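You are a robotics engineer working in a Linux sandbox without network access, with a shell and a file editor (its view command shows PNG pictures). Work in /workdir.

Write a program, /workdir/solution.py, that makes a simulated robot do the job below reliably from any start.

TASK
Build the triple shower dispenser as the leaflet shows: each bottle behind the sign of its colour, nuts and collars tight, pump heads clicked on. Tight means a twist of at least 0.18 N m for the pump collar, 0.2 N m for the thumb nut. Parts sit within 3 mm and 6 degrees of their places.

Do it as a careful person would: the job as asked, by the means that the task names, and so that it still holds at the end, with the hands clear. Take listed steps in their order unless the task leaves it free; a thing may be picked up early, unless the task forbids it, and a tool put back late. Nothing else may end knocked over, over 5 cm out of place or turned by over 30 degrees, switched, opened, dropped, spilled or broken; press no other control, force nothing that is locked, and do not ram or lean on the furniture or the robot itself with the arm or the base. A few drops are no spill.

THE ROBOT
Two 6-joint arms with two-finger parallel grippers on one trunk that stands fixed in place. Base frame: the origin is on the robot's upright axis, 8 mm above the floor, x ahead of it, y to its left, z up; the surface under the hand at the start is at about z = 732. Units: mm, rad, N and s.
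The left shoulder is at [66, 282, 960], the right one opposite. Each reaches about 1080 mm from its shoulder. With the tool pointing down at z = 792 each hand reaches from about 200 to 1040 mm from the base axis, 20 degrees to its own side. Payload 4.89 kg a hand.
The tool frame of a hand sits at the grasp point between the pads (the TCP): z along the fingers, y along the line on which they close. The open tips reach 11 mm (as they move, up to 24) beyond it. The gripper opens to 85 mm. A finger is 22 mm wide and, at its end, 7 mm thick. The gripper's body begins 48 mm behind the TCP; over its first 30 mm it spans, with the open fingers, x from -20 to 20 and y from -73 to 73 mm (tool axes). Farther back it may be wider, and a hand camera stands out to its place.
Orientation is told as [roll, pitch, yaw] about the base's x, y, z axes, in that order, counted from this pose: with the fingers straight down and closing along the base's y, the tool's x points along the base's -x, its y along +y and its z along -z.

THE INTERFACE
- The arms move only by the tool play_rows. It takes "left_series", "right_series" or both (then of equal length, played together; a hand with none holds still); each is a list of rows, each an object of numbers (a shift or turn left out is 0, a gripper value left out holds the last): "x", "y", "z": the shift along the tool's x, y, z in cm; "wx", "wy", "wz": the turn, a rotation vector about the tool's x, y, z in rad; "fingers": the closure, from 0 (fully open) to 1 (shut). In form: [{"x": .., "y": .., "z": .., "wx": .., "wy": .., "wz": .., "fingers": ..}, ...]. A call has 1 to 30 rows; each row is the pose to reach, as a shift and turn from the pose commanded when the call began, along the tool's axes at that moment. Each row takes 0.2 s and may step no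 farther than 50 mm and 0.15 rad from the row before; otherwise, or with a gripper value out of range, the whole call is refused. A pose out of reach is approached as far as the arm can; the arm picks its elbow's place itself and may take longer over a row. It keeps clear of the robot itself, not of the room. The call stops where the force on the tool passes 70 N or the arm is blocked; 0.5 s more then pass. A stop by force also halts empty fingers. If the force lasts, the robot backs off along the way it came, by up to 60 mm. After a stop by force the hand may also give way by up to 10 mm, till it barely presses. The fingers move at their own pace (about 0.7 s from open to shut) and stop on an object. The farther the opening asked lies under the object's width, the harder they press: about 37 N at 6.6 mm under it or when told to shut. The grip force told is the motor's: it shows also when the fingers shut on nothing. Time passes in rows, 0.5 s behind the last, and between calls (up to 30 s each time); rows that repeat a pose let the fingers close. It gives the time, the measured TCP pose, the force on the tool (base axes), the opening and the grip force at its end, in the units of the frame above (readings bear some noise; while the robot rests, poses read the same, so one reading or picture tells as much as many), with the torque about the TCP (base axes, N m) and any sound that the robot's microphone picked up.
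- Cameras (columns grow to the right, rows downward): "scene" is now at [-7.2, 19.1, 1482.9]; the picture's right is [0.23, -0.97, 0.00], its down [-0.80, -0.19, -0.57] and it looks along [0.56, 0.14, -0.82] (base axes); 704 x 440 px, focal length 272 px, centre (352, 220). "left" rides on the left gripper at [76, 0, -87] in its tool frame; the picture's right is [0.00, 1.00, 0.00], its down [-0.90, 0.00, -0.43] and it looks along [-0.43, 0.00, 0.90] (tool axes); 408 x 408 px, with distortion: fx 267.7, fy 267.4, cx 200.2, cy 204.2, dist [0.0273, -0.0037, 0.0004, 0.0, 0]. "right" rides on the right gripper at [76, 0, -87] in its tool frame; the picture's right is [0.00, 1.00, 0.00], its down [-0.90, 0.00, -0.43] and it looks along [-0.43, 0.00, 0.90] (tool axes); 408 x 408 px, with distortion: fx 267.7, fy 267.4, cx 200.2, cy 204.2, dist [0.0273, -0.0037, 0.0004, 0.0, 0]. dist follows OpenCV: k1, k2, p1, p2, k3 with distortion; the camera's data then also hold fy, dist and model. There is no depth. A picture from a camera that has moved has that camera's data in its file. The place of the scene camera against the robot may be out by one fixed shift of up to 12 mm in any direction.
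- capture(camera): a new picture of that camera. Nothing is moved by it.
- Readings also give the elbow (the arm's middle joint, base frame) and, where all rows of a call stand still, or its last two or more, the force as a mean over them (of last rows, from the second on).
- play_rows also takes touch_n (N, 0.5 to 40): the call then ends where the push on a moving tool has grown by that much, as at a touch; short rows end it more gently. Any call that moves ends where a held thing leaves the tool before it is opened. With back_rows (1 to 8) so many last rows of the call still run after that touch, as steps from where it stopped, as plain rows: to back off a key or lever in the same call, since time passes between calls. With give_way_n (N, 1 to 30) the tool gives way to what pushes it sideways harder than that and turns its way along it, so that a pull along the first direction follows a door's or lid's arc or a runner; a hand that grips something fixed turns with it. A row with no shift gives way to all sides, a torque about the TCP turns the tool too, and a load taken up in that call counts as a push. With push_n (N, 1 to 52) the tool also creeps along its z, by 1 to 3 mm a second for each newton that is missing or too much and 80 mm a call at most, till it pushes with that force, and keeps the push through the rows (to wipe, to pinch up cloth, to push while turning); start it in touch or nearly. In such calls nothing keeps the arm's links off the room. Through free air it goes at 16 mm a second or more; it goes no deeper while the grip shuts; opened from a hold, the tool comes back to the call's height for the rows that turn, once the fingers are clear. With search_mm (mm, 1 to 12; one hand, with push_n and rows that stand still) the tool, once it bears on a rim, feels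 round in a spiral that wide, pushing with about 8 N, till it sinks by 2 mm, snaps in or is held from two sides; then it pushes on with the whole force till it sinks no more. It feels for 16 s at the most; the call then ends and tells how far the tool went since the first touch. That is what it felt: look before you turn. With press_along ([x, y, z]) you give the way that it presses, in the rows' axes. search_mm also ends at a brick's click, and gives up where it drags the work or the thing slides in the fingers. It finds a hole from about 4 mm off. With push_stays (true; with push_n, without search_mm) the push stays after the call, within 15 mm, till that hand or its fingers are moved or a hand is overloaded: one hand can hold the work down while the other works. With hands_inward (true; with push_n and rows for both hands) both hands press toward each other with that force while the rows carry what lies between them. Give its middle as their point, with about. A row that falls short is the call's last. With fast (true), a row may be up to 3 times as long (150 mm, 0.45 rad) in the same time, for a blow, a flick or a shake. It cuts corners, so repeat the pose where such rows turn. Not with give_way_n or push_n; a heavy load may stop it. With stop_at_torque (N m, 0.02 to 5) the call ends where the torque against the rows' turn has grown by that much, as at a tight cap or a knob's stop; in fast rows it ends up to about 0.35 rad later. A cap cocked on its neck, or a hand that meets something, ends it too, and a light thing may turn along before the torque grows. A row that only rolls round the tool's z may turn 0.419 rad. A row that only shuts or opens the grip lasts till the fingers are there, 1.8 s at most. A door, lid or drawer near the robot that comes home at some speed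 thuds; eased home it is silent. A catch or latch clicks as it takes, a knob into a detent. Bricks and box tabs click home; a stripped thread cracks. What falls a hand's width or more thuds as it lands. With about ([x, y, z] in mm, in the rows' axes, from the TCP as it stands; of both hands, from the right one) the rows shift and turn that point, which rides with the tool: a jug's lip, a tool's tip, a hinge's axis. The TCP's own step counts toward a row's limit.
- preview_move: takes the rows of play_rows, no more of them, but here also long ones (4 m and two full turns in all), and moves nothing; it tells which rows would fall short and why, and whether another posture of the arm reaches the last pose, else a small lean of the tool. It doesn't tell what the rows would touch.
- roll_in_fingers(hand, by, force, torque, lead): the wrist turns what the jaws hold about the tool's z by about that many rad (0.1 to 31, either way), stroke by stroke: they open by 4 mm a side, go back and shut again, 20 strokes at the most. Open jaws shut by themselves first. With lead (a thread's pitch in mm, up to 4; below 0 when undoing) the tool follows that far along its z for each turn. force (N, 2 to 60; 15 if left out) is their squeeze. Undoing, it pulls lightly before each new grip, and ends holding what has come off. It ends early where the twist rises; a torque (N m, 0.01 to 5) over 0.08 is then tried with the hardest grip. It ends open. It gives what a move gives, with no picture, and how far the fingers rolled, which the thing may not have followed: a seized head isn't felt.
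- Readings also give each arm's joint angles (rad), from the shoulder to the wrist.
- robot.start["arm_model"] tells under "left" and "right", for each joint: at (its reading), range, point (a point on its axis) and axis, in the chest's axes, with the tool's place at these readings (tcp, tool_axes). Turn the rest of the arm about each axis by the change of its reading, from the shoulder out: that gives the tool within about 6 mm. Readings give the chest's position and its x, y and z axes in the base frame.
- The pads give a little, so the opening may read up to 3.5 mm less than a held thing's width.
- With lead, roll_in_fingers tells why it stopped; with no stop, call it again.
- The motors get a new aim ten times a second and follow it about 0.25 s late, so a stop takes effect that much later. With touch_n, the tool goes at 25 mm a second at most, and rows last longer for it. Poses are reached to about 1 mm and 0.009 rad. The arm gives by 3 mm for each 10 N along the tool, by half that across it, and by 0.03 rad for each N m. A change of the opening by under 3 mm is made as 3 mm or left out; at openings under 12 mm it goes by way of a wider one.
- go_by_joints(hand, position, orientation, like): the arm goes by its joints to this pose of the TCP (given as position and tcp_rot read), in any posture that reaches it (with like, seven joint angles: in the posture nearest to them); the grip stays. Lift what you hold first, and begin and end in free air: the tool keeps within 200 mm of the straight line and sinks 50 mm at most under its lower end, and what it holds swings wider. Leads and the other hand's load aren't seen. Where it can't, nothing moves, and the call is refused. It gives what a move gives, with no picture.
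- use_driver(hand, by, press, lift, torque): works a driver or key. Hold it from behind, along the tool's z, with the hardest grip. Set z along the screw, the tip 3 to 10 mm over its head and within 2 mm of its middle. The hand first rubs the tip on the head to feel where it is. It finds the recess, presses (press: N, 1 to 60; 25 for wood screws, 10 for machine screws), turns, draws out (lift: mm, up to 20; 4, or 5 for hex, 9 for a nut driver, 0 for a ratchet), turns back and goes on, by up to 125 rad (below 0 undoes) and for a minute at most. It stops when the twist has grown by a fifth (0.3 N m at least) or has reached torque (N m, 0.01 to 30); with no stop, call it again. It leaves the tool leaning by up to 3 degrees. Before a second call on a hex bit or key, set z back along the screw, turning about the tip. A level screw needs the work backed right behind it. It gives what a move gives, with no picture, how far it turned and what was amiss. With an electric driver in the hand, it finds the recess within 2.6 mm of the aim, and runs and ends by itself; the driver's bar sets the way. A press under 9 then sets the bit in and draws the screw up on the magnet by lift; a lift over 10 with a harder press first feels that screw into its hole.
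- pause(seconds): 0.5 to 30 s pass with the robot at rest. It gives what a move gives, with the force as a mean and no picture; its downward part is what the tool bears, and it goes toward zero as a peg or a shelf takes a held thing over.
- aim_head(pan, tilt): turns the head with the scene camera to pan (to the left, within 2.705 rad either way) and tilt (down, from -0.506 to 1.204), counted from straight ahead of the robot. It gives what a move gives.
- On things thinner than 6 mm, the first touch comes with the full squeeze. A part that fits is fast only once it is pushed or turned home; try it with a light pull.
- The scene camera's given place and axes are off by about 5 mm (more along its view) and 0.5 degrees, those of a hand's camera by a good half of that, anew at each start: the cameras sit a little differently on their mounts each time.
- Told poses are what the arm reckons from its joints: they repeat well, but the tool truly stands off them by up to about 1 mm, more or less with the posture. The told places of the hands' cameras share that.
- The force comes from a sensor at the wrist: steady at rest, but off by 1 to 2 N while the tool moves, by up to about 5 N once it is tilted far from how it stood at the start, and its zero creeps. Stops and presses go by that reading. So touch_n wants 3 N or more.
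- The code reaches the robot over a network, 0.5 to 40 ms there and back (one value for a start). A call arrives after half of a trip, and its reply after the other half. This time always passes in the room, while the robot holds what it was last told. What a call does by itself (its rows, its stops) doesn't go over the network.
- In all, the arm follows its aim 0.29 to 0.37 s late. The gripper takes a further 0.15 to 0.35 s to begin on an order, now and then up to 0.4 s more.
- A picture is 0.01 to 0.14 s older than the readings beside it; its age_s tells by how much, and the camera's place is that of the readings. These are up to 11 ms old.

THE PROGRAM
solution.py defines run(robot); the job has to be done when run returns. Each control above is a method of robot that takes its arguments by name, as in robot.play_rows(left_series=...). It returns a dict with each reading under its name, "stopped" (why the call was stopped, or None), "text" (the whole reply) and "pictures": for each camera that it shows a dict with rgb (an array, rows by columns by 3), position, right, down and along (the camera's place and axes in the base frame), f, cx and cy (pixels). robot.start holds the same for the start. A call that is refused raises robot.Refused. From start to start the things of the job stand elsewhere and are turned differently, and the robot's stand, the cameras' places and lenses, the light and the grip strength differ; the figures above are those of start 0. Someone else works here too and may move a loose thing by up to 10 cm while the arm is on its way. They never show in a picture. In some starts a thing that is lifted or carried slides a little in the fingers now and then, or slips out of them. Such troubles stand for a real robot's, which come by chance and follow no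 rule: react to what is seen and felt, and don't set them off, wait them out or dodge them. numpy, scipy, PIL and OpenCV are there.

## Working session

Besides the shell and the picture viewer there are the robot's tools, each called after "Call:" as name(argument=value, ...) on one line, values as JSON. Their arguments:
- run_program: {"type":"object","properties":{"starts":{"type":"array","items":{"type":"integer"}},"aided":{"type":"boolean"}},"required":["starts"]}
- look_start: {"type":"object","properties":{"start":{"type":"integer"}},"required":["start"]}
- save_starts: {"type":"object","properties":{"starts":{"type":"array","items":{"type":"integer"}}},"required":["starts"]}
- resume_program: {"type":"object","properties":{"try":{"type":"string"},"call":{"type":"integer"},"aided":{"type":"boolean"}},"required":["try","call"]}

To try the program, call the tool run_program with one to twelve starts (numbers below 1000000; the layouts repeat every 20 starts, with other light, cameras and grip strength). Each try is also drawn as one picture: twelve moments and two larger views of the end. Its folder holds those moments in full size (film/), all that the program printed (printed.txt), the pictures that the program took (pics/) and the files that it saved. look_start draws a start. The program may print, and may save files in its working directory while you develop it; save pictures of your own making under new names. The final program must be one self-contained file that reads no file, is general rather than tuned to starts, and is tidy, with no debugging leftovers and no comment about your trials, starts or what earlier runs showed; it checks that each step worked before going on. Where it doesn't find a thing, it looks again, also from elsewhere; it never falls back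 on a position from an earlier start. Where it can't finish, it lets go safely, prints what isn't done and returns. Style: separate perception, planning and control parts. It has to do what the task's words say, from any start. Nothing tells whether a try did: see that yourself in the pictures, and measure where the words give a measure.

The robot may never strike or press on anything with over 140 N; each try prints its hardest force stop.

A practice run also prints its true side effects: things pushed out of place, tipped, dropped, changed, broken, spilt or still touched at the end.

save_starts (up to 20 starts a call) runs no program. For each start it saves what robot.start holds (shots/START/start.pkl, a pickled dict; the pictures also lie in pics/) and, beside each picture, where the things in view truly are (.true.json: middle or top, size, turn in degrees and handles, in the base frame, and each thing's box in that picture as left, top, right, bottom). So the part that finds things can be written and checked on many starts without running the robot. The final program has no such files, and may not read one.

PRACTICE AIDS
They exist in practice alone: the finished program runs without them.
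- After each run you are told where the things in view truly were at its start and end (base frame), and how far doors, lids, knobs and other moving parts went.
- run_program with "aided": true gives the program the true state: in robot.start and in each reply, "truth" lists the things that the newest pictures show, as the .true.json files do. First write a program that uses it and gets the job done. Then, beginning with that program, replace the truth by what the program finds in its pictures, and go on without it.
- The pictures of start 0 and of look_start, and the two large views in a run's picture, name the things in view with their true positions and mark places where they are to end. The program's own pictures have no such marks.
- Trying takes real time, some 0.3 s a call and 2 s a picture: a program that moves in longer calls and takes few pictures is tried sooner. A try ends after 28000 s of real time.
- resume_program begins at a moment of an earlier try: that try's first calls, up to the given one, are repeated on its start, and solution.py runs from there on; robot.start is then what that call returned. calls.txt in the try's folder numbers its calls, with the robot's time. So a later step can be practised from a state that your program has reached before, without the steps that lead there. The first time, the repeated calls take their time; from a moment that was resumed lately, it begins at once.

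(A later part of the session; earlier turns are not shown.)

```bash
cd /workdir && cat src/70_arm.py && cat src/80_job.py
```

```text
# =============================================================================
# CONTROL: one arm
# =============================================================================
POSE_SCATTER = np.diag([0.35] * 3 + [0.003] * 3) ** 2


class Trouble(Exception):
    """A step did not work out."""


class Arm:
    def __init__(self, robot, side):
        self.robot, self.side, self.calibration = robot, side, Calibration()
        self.reach = Reach(robot.start["arm_model"][side], np.array(robot.start["chest position"]))
        self.load, self.hold, self.width, self.clicked = None, None, 0.0, False
        self.read(robot.start)
        self.told_aim, self.doubt, self.resting = self.told, 0.1 * POSE_SCATTER, True

    @property
    def tool(self):
        return self.calibration.offset @ self.told

    @property
    def aim(self):
        return self.calibration.offset @ self.told_aim

    @aim.setter
    def aim(self, tool):
        self.told_aim = inverse(self.calibration.offset) @ tool

    @property
    def parked(self):
        return length(difference(self.aim, parking_pose(self.side))[0]) < 10

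    def read(self, reply):
        def value(name):
            return np.array(reply[f"{self.side}_{name}"], float)

        self.told = pose(value("position"), Rotation.from_euler("xyz", value("tcp_rot")).as_matrix()) @ TOOL_DOWN
        self.force, self.opening = value("contact_force"), float(value("opening"))
        self.stopped = reply["stopped"] or ("out of reach" if "out of reach" in reply["text"] else "")
        self.clicked |= any(sound in str(reply.get("heard")) for sound in ("snap", "click"))
        if self.load:
            self.load.frame = self.tool @ self.hold

    def check_load(self):
        if self.load and ("left the tool" in self.stopped or self.opening < max(self.width - 5, 0.3 * self.width)):
            lost, self.load = self.load, None
            raise Trouble(f"the {lost} slipped out of the fingers")

    def rows(self, poses, opening=None):
        rows = []
        for target in poses:
            step = inverse(self.aim) @ target
            values = np.r_[step[:3, 3] / 10, Rotation.from_matrix(step[:3, :3]).as_rotvec()]
            rows.append(dict(zip(("x", "y", "z", "wx", "wy", "wz"), values.tolist())))
            if opening is not None:
                rows[-1]["fingers"] = float(np.clip(1 - opening / FULL_OPENING, 0, 1))
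        return {f"{self.side}_series": rows}

    def play(self, poses, opening=None, **options):
        """Runs through the poses, a row each; tells whether the last was reached without a stop."""
        for first in range(0, len(poses), 30):
            batch, start = poses[first:first + 30], self.aim
            self.read(self.robot.play_rows(**self.rows(batch, opening), **options))
            self.aim, self.resting = batch[-1], False
            move = self.aim[:3, 3] - start[:3, 3]
            lever = np.block([[np.eye(3), np.cross(move, np.eye(3))], [np.zeros((3, 3)), np.eye(3)]])
            self.doubt = lever @ self.doubt @ lever.T
            if "on the row's line" in self.stopped:
                self.aim = nudged(self.aim, unit(move) * (unit(move) @ difference(self.aim, self.tool)[0]))
                self.doubt[:3, :3] += 0.2 * np.outer(unit(move), unit(move))
            elif self.stopped or {"push_n", "give_way_n"} & set(options):
                self.lose_aim()
            self.check_load()
            if self.stopped:
                return False
        return True

    def line(self, tool, step=10.0, **options):
        reached = self.play(straight(self.aim, tool, step), **options)
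        self.rest()
        return reached

    def feel(self, move, force=4.0):
        """Moves slowly by a vector; tells whether something was touched on the way."""
        return not self.line(nudged(self.aim, move), 3.0, touch_n=force)

    def push_down(self, force, poses=None, **options):
        self.play(poses or [self.aim] * 8, push_n=force, press_along=(-self.aim[2, :3]).tolist(), **options)

    def roll(self, angle, lead, torque):
        """Turns what is between the fingers and lets go of it; tells why the turning stopped."""
        self.load = None
        self.read(self.robot.roll_in_fingers(hand=self.side, by=angle, force=15, lead=float(lead), torque=torque))
        self.lose_aim()
        return self.stopped

    def fingers(self, opening):
        self.load = None
        if abs(opening - self.opening) > 1:
            self.play([self.aim], opening)
            self.rest()

    def lose_aim(self):
        self.aim, self.doubt, self.resting = self.tool, 4 * POSE_SCATTER, False

    def rest(self):
        """Lets the arm settle. Rows count from the commanded pose, so its estimate is corrected by the reading."""
        if not self.resting:
            self.read(self.robot.pause(seconds=0.5))
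            self.resting = True
            miss = np.r_[difference(self.aim, self.tool)]
            if length(miss[:3]) > 3 or length(miss[3:]) > 0.03:
                self.doubt = 1000 * POSE_SCATTER
            gain = self.doubt @ np.linalg.inv(self.doubt + POSE_SCATTER)
            self.aim = nudged(self.aim, *np.split(gain @ miss, 2))
            self.doubt = self.doubt - gain @ self.doubt + 0.01 * POSE_SCATTER

    def look(self):
        self.rest()
        picture = self.robot.capture(camera=self.side)["pictures"][self.side]
        return View(picture, self.told, self.opening, self.calibration)


# =============================================================================
# CONTROL: the job
# =============================================================================
SEEN, SURE = 0.55, 0.72
ATTEMPTS = 12
GUARD = 15.0
# The pushes (N) that are tried on a gripped pump head, each with whether it is twisted meanwhile.
PUSHES = ((12, False), (20, False), (28, False), (24, True), (28, True), (32, True), (40, False))


class Builder:
    def __init__(self, robot):
        self.refused = robot.Refused
        self.arms = [Arm(robot, side) for side in SIDES]
        self.scene, self.source, self.clicked, self.tight_pegs = None, None, set(), False
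        self.surveys, self.looks = itertools.count(), itertools.count()

    # ---- moving

    def partner(self, arm):
        return self.arms[arm is self.arms[0]]

    def scene_for(self, arm):
        other = self.partner(arm)
        return self.scene if other.parked else self.scene.with_arm(other.reach, other.aim, other.opening)

    def travel(self, arm, tool):
        if self.scene:
            path = plan_path(self.scene_for(arm), arm.reach, arm.aim, tool, arm.opening, arm.load)
        else:
            top = raised(arm.aim, np.clip(tool[2, 3] - arm.aim[2, 3], 0, 2 * arm.reach.room(arm.aim)))
            path = arm.reach.sweep(arm.aim, top) + arm.reach.sweep(top, tool)
        if path is None:
            raise Trouble(f"there is no free way for the {arm.side} arm")
        lowest = arm.load.at(tool @ arm.hold) if arm.load else hand(tool, arm.opening)
        slow = final_descent(self.scene, path, lowest.heights[0]) if self.scene else len(path)
        if not (arm.play(path[:slow]) and arm.play(path[slow:], touch_n=GUARD)):
            raise Trouble(f"the {arm.side} arm was stopped: {arm.stopped}")
        arm.rest()
        if length(difference(arm.tool, tool)[0]) > 3:
            arm.line(tool)
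        if length(difference(arm.tool, tool)[0]) > 5:
            raise Trouble(f"the {arm.side} arm fell short")

    def park(self, arm):
        if not arm.parked:
            self.travel(arm, parking_pose(arm.side))

    def go(self, arm, tool):
        self.park(self.partner(arm))
        self.travel(arm, tool)

    # ---- looking

    def look_from(self, arm, tools):
        views = []
        for tool in tools:
            self.go(arm, tool)
            views.append(arm.look())
        return views

    def look_at(self, arm, thing, yaws, tilt=0.45, farther=0.0):
        target = np.r_[thing.pivot[:2], max(thing.pivot[2], thing.heights[1] - 30)]
        distance = 170 + 0.8 * thing.shape.radius + farther
        tools = [plan_view(self.scene, arm.reach, target, distance, yaw, tilt) for yaw in yaws]
        return self.look_from(arm, [tool for tool in tools if tool is not None])

    def look_around(self, thing):
        """Views of a thing from three sides, which change from one call to the next."""
        arm = min(self.arms, key=lambda arm: length(thing.pivot - arm.reach.base))
        yaws = bearing(thing.pivot - arm.reach.base) + np.array([-1.5, 1.5, 0]) + 0.4 * np.sin(2 * next(self.looks))
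        return self.look_at(arm, thing, yaws, farther=50) or sum(self.survey(), [])

    def survey(self):
        attempt = next(self.surveys)
        return [self.look_from(arm, survey_poses(arm.side, attempt)) for arm in self.arms]

    def explore(self):
        """Finds the stand, calibrates the cameras on it, and finds the rest of the kit."""
        for arm in self.arms:
            arm.line(raised(arm.aim, max(1130 - arm.aim[2, 3], 0)), 40.0)
            arm.fingers(FULL_OPENING)
        for _ in range(3):
            left, right = self.survey()
            views, pads = left + right, [Pads(left), Pads(right)]
            for pair in pads:
                pair.rough_mount()
            for view in views:
                view.mask_gripper()
            stand = find_stand(views, pads)
            if stand:
                break
        else:
            raise Trouble("the stand was not found")
        close = [self.look_from(arm, calibration_poses(arm.reach, stand)) for arm in self.arms[::-1]]
        calibrate(stand, views + close[0] + close[1], [Pads(left + close[1]), Pads(right + close[0])],
                  (5, 4, 3, 3, 2, 2, 1.5, 1.5))
        self.scene = Scene(find_kit(stand, find_leaflet(stand, views + close[0] + close[1]), views))

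    def track_stand(self, views, guesses=()):
        """Measures the stand anew, with all that is fitted to it."""
        def tried(frame, freedom, reaches):
            scene.move_stand(frame)
            score = fit(scene.stand, views, freedom, scene.things, reaches, riders=scene.fitted.values())
            return score, scene.stand.frame

        scene, before = self.scene, self.scene.stand.frame
        places = [tried(before, NEARBY, reaches) for reaches in (FINE, WIDE[2:])]
        score, frame = ranked(places + [tried(guess, ON_TABLE, MEDIUM) for guess in guesses])[0]
        scene.move_stand(frame if score > SEEN - 0.1 else before)
        if score <= SEEN - 0.1:
            raise Trouble("the stand is not where it was")

    def locate_stand(self):
        """Measures a stand that may have been shifted; it is searched for if it is far off."""
        try:
            self.track_stand(self.look_around(self.scene.stand))
        except Trouble:
            chart = Chart(sum(self.survey(), []), self.scene.level, *TABLE_AREA, 4.0)
            self.track_stand(chart.views, [frame @ turn(2, angle) for _, frame in chart.candidates(self.scene.stand, 3)
                                           for angle in ACROSS])

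    def chart_around(self, thing):
        place = thing.at(raised(thing.frame, self.scene.level - thing.heights[0]))
        return Chart(self.look_around(place), self.scene.level, place.pivot[:2] - 180, place.pivot[:2] + 180, 2.0)

    def locate_board(self, head):
        """The peg board, measured anew, if it is seen about a head."""
        others = [thing for thing in self.scene.things if thing.kind != "board"]
        boards = find_kind("board", None, 1, self.chart_around(head), others)
        self.scene.things = others + (boards or self.scene.all("board"))
        return boards[0] if boards else None

    def charts(self, part, last_seen):
        """Charts on which to search for a part, the likeliest first, each with whether to try tumbled attitudes."""
        scene, fixture = self.scene, SEATS.get(part.kind, [None])[0]
        if last_seen:
            yield from itertools.product([self.chart_around(part)], (False, True))
        for thing in scene.all(fixture):
            yield self.chart_around(thing), False
        chart = Chart(sum(self.survey(), []), scene.level, *TABLE_AREA, 3.0)
        if fixture:
            scene.things = [thing for thing in scene.things if thing.kind != fixture]
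            scene.things += [thing for _, thing in search(Thing(fixture, np.eye(4), part.scale), chart, scene.things)]
        yield from itertools.product([chart], (False, True))

    def find(self, step, doubtful):
        """The part for a step. It is searched for if its place is unknown or in doubt."""
        scene = self.scene
        parts = sorted(scene.loose(step.kind, step.colour), key=lambda part: part is not doubtful)
        if parts and parts[0] is not doubtful and parts[0].frame[2, 2] > 0.99:
            return parts[0]
        part = parts[0] if parts else Thing(step.kind, step.goals(scene)[0], scene.stand.scale, step.colour)
        scene.things, found = scene.besides(part), []
        for chart, tumbled in self.charts(part, bool(parts)):
            results = search(part, chart, scene.things, 2, [part.frame, *step.likely_frames(scene)], tumbled)
            results = [(score - 0.12 * scene.strays(thing), thing) for score, thing in results]
            found = ranked(found + [(score - 0.04 * tumbled - 0.03 * scene.tries_near(thing), thing)
                                    for score, thing in results if score > SEEN and (
                                        chart.cell < 3 or all(thing.gap(other) > 0 for _, other in found))])
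            if found and found[0][0] > SURE:
                break
        if not found:
            raise Trouble(f"the {part} was not found")
        scene.things.append(found[0][1])
        return found[0][1]

    # ---- picking

    def plan(self, part, step):
        if part.kind == "sign" and part.frame[0, 1] < -0.5:
            part.frame = part.frame @ turn(2, PI)
        if part.kind == "bar" and part.frame[2, 2] < 0:
            part.frame = part.place(z=BAR_TOP) @ turn(0, PI)
        if SYMMETRY[part.kind] == ANY_TURN:
            part.frame = part.frame @ turn(2, bearing(part.frame[2]))
        move = plan_route(self.scene, self.arms, part, step)
        if move is None or (step in self.clicked and not move.final):
            raise Trouble(f"no grasp takes the {part} to its place")
        return move

    def sight(self, part, move):
        """Measures a part from the side and from over its grasp, where the hand then stands."""
        arm, expected = move.arm, part.at(part.frame)
        grasp = part.frame @ move.grasp.frame
        yaw, roll = lean_and_yaw(grasp)[1], arm.reach.posture(grasp)[1]
        views = self.look_at(arm, part, [yaw - np.copysign(PI / 2, roll)])
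        hover = grasp @ shift(z=-HOVER)
        wide = plan_opening(self.scene, arm.reach, hover, move.grasp.opening)
        arm.fingers(move.grasp.opening if wide is None else FULL_OPENING)
        views += self.look_from(arm, [hover if wide is None else wide])
        others = self.scene.besides(part)
        fit(expected, views, ON_TABLE, others)
        seen = settle(expected, views, others, self.scene.level)[1]
        if likeness(seen, views[-1:], others) < SEEN - 0.1 or likeness(seen, views, others) < SEEN:
            raise Trouble(f"the {part} is not where it was")
        move, spin = difference(part.frame, seen.frame)
        part.frame = seen.frame
        if length(move) > 5 or length(spin) > 0.2:
            raise Trouble(f"the {part} lies otherwise than it seemed")

    def grip(self, arm, part, grasp):
        tool = part.frame @ grasp.frame
        arm.fingers(grasp.opening)
        if not (arm.line(tool @ shift(z=-HOVER), touch_n=GUARD) and arm.line(tool, 4.0, touch_n=5)):
            raise Trouble(f"the fingers met something on the way to the {part}")
        if part.heights[1] < self.scene.level + 7 and arm.feel(-8 * UP, 3):
            arm.line(raised(arm.aim, 1.5))
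        miss = inverse(arm.tool) @ tool
        arm.fingers(0)
        if not max(grasp.width - 4, 0.4) < arm.opening < grasp.width + 3:
            raise Trouble(f"the fingers did not close on the {part}")
        arm.load, arm.width, arm.clicked = part, arm.opening, False
        arm.hold = shift(miss[0, 3], 0, miss[2, 3]) @ turn(1, miss[0, 2]) @ inverse(grasp.frame)

    def lift(self, arm, height, force):
        part, start = arm.load, arm.aim
        if not arm.line(raised(start, height), 5.0, touch_n=force):
            arm.load = None
            arm.line(start)
            raise Trouble(f"the {part} does not come free")

    def twist_off(self, arm):
        """Draws a head off its peg by twisting it to and fro; it rises only while it yields."""
        twist, height, at_rest = plan_twist(self.scene_for(arm), arm, arm.load), 0.0, arm.force[2]
        for _ in range(30):
            heights = np.linspace(height, height + (at_rest - arm.force[2] < 5), len(twist))
            if height >= PEG_HEIGHT or not arm.play(list(map(raised, twist, heights))):
                return
            height = heights[-1]

    def free_from_peg(self, arm, board):
        """Where there is room for it, the other hand holds the board down while a gripped head is twisted off."""
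        helper = self.partner(arm)
        tool = plan_hold_down(self.scene_for(helper), helper, board, arm.load)
        if tool is None:
            return
        self.scene.tried_grips.append(tool)
        helper.fingers(0)
        self.travel(helper, tool @ shift(z=-SIDE_STEP))
        try:
            if not (helper.line(raised(tool, 4), touch_n=6) and helper.feel(-9 * UP)):
                raise Trouble("the fingers missed the peg board")
            helper.push_down(15, push_stays=True)
            self.twist_off(arm)
        finally:
            helper.line(raised(helper.aim, 4))
            helper.line(tool @ shift(z=-SIDE_STEP), touch_n=GUARD)
            self.park(helper)
            helper.fingers(FULL_OPENING)

    def check_off_peg(self, arm):
        """Turns a lifted head a little, to see whether the peg board hangs on it."""
        before = arm.look()
        arm.line(raised(arm.aim, 10) @ turn(2, np.copysign(0.1, arm.reach.posture(arm.aim)[1])))
        if share_carried(arm.load, before, arm.look()) > 0.45:
            self.tight_pegs = True
            raise Trouble("the head sticks on its peg")

    def pick(self, part, move):
        """Grips a part and lifts it. Once a head has stuck on its peg, the heads are freed with both hands."""
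        arm, pegged = move.arm, self.scene.on_board(part)
        board = self.locate_board(part) if pegged and self.tight_pegs else None
        self.sight(part, move)
        self.grip(arm, part, move.grasp)
        self.source = part.frame, move.lift
        if board:
            self.free_from_peg(arm, board)
        self.lift(arm, move.lift, min(8 + 2 * len(self.scene.tried_grips), 14))
        if pegged:
            self.check_off_peg(arm)

    def check_hold(self, arm, view, caution=1.0):
        frame = find_slide(arm.load, view, caution)
        if frame is not None:
            arm.load.frame, arm.hold = frame, inverse(arm.tool) @ frame

    # ---- placing

    def carry(self, arm, frame):
        self.go(arm, frame @ inverse(arm.hold))

    def lower(self, arm, goal, entry):
        """Takes the load down to where it touches."""
        arm.line(raised(goal, entry + 4) @ inverse(arm.hold))
        arm.feel(-UP * (entry + 8))

    def withdraw(self, arm):
        """Lets go, and backs off far enough to open the fingers wide."""
        arm.fingers(max(arm.opening, arm.width + PLAY))
        arm.line(arm.aim @ shift(z=-HOVER), touch_n=GUARD)
        wide = plan_opening(self.scene, arm.reach, arm.aim, arm.opening)
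        arm.line(raised(arm.aim, HOVER) if wide is None else wide, touch_n=GUARD)
        arm.fingers(FULL_OPENING)

    def set_down(self, arm, goal, entry):
        part = arm.load
        self.carry(arm, raised(goal, entry + 15))
        self.check_hold(arm, arm.look())
        self.lower(arm, goal, entry)
        self.withdraw(arm)
        part.frame = goal

    def insert(self, arm, step, goal):
        """Brings the load over its place, measures both once more and lowers it, feeling for the way in if need be."""
        part = arm.load
        entry = step.entry * part.scale
        deep_enough = step.landing * part.scale + 2.2 if step.landing else min(0.55 * entry, 8)
        self.check_hold(arm, arm.look())
        self.carry(arm, raised(goal, entry + 15))
        for caution in (1.0, 0.5, 0.0):
            view = arm.look()
            self.check_hold(arm, view, caution)
            self.track_stand([view])
            goal = step.goal_near(self.scene, goal)
            self.lower(arm, goal, entry)
            if part.position[2] - goal[2, 3] >= deep_enough:
                arm.push_down(8, search_mm=3)
            if part.position[2] - goal[2, 3] < deep_enough:
                return
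            arm.line(raised(arm.aim, goal[2, 3] + entry + 15 - part.position[2]))
        raise Trouble(f"the {part} does not go in")

    def screw(self, arm, step, part):
        """Turns a nut or a collar down till it is tight."""
        torque, lead = THREADS[step.kind]
        seat = step.goal_near(self.scene, part.frame)
        seated = (seat @ inverse(arm.hold))[2, 3]
        for _ in range(8):
            stop = arm.roll(31, lead * part.scale, torque)
            if "torque asked for" in stop:
                part.frame = seat
                return
            arm.line(tool_pose((*seat[:2, 3], max(arm.aim[2, 3], seated + 1)), lean_and_yaw(arm.aim)[1]))
        raise Trouble(f"the {part} does not get tight")

    def press(self, arm, step, head):
        """Sets a pump head straight and pushes it on till it clicks. One that sticks is twisted under the push."""
        seat = step.goals(self.scene)[0]
        self.check_hold(arm, arm.look())
        arm.line(raised(seat, head.position[2] - seat[2, 3]) @ inverse(arm.hold))
        arm.load, head.frame = None, seat
        for force, twisting in itertools.takewhile(lambda _: step not in self.clicked, PUSHES):
            if (arm.tool @ arm.hold)[2, 3] < seat[2, 3] - 3:
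                arm.load = head
                self.lift(arm, HOVER, 8)
                raise Trouble("the head missed its stem")
            arm.push_down(force, plan_twist(self.scene, arm, head) if twisting else None)
            self.note_click(arm, step)
        if step in self.clicked:
            arm.push_down(25)
        else:
            self.press_on_top(arm, step, head)

    def press_on_top(self, arm, step, head):
        """The shut fingers press harder than a grip can."""
        self.withdraw(arm)
        home = plan_press(self.scene, arm, head)
        self.go(arm, raised(home, HOVER))
        arm.fingers(0)
        arm.line(raised(home, step.entry + 3))
        touched = arm.feel(-UP * (step.entry + 4))
        for force in (12, 25, 40, 52):
            if touched and step not in self.clicked and arm.tool[2, 3] > home[2, 3] - 4:
                arm.push_down(force)
                self.note_click(arm, step)
        arm.line(raised(arm.aim, 10))
        if step not in self.clicked:
            raise Trouble("the head did not click")

    def note_click(self, arm, step):
        if arm.clicked:
            self.clicked.add(step)

    def verify(self, arm, step, part):
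        """Looks at a fitted part from two sides to see that it sits at its place."""
        yaw, roll = lean_and_yaw(arm.aim)[1], arm.reach.posture(arm.aim)[1]
        views = [arm.look()] + self.look_at(arm, part, [yaw - np.copysign(PI / 2, roll)], 0.6)
        self.track_stand(views)
        others = self.scene.besides(part)
        part.frame = step.goal_near(self.scene, part.frame)
        fit(part, views, (4, 4, 0, 0, 0, 0.1), others)
        score, seen = settle(part, views, others, self.scene.level)
        part.frame = step.goal_turned_like(self.scene, seen.frame) if step in self.clicked else seen.frame
        if score < SEEN or not step.holds(self.scene, part):
            raise Trouble(f"the {part} does not sit right")

    # ---- the steps

    def pull_stand(self):
        """Slides the empty stand a little nearer if one of its posts is out of reach."""
        stand, move = self.scene.stand, plan_pull(self.scene, self.arms)
        if move:
            arm, tool = move.arm, stand.frame @ move.grasp.frame
            self.scene.tried_grips.append(tool)
            self.go(arm, tool @ shift(z=-HOVER))
            self.grip(arm, stand, move.grasp)
            arm.load = None
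            arm.line(move.goal @ move.grasp.frame, 2.0, touch_n=25)
            self.withdraw(arm)
            stand.frame = move.goal
            self.locate_stand()
        return True

    def fit_part(self, step, part):
        """Takes a part to its place, or one move nearer; tells whether it is fitted."""
        at_place = step.holds(self.scene, part, fastened=False) or step in self.clicked
        if at_place and not step.landing:
            return True
        move = self.plan(part, step)
        self.scene.tried_grips.append(part.frame @ move.grasp.frame)
        if at_place and move.final:
            self.sight(part, move)
            self.grip(move.arm, part, move.grasp)
        else:
            self.pick(part, move)
            if not move.final:
                self.set_down(move.arm, move.goal, move.descent)
                return False
            self.insert(move.arm, step, move.goal)
            self.note_click(move.arm, step)
            swung = move.arm.hold[:3, 2] @ move.grasp.frame[2, :3] < 0.99
            if step.landing and (swung or move.grasp.frame[2, 2] > -0.8):
                self.withdraw(move.arm)
                return False
        if step.kind in THREADS:
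            self.screw(move.arm, step, part)
        elif step.kind == "head":
            self.press(move.arm, step, part)
        self.withdraw(move.arm)
        self.verify(move.arm, step, part)
        return True

    def recover(self):
        """Puts back what is held, and takes the hands out of the work."""
        for arm in self.arms:
            if arm.load:
                self.set_down(arm, *self.source)
            elif arm.opening < FULL_OPENING - 2:
                arm.width = max(arm.opening, arm.width)
                self.withdraw(arm)

    def persist(self, name, attempt):
        """Repeats an attempt till it is done. After trouble the hands are freed and the stand is measured anew."""
        troubled, self.scene.tried_grips = False, []
        for _ in range(ATTEMPTS):
            try:
                if troubled:
                    self.recover()
                    self.locate_stand()
                    troubled = False
                if attempt():
                    return
            except (Trouble, self.refused) as trouble:
                troubled = True
                print(f"{name}: {trouble}")
        raise Trouble(f"the {name} could not be put in place")

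    def do(self, step, part=None):
        def attempt():
            nonlocal part
            part = part if step in self.clicked else self.find(step, part)
            return self.fit_part(step, part)

        self.persist(step, attempt)
        self.scene.fitted[step] = part

    def inspect(self):
        """Looks once more at the parts that nothing locks in, and puts back any that has been knocked out."""
        scene = self.scene
        loose = [step for step in scene.fitted if step.kind in ("tray", "sign")]
        arm = min(self.arms, key=lambda arm: length(scene.stand.position - arm.reach.base))
        from_the_front = bearing(scene.stand.frame[:3, 1]) + np.array([-0.5, 0.5])
        views = self.look_at(arm, scene.fitted[loose[0]], from_the_front, 0.6)
        self.track_stand(views)
        for step in loose:
            part = scene.fitted[step]
            if settle(part, views, scene.besides(part), scene.level)[0] < SEEN - 0.15:
                self.do(step, scene.fitted.pop(step))


def run(robot):
    builder, steps = Builder(robot), leaflet_steps()
    try:
        builder.explore()
        builder.persist("stand", builder.pull_stand)
        while steps:
            builder.do(steps[0])
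            steps.pop(0)
        builder.inspect()
        print("The dispenser is built.")
    except Exception as trouble:  # whatever ends the work, the hands still have to let go
        print(f"Stopped: {trouble}. Not done: {', '.join(map(str, steps)) or 'the last check'}.")
    try:
        builder.recover()
        for arm in builder.arms:
            builder.park(arm)
    except (Trouble, robot.Refused) as trouble:
        print(f"The hands are not parked, as {trouble}.")
```

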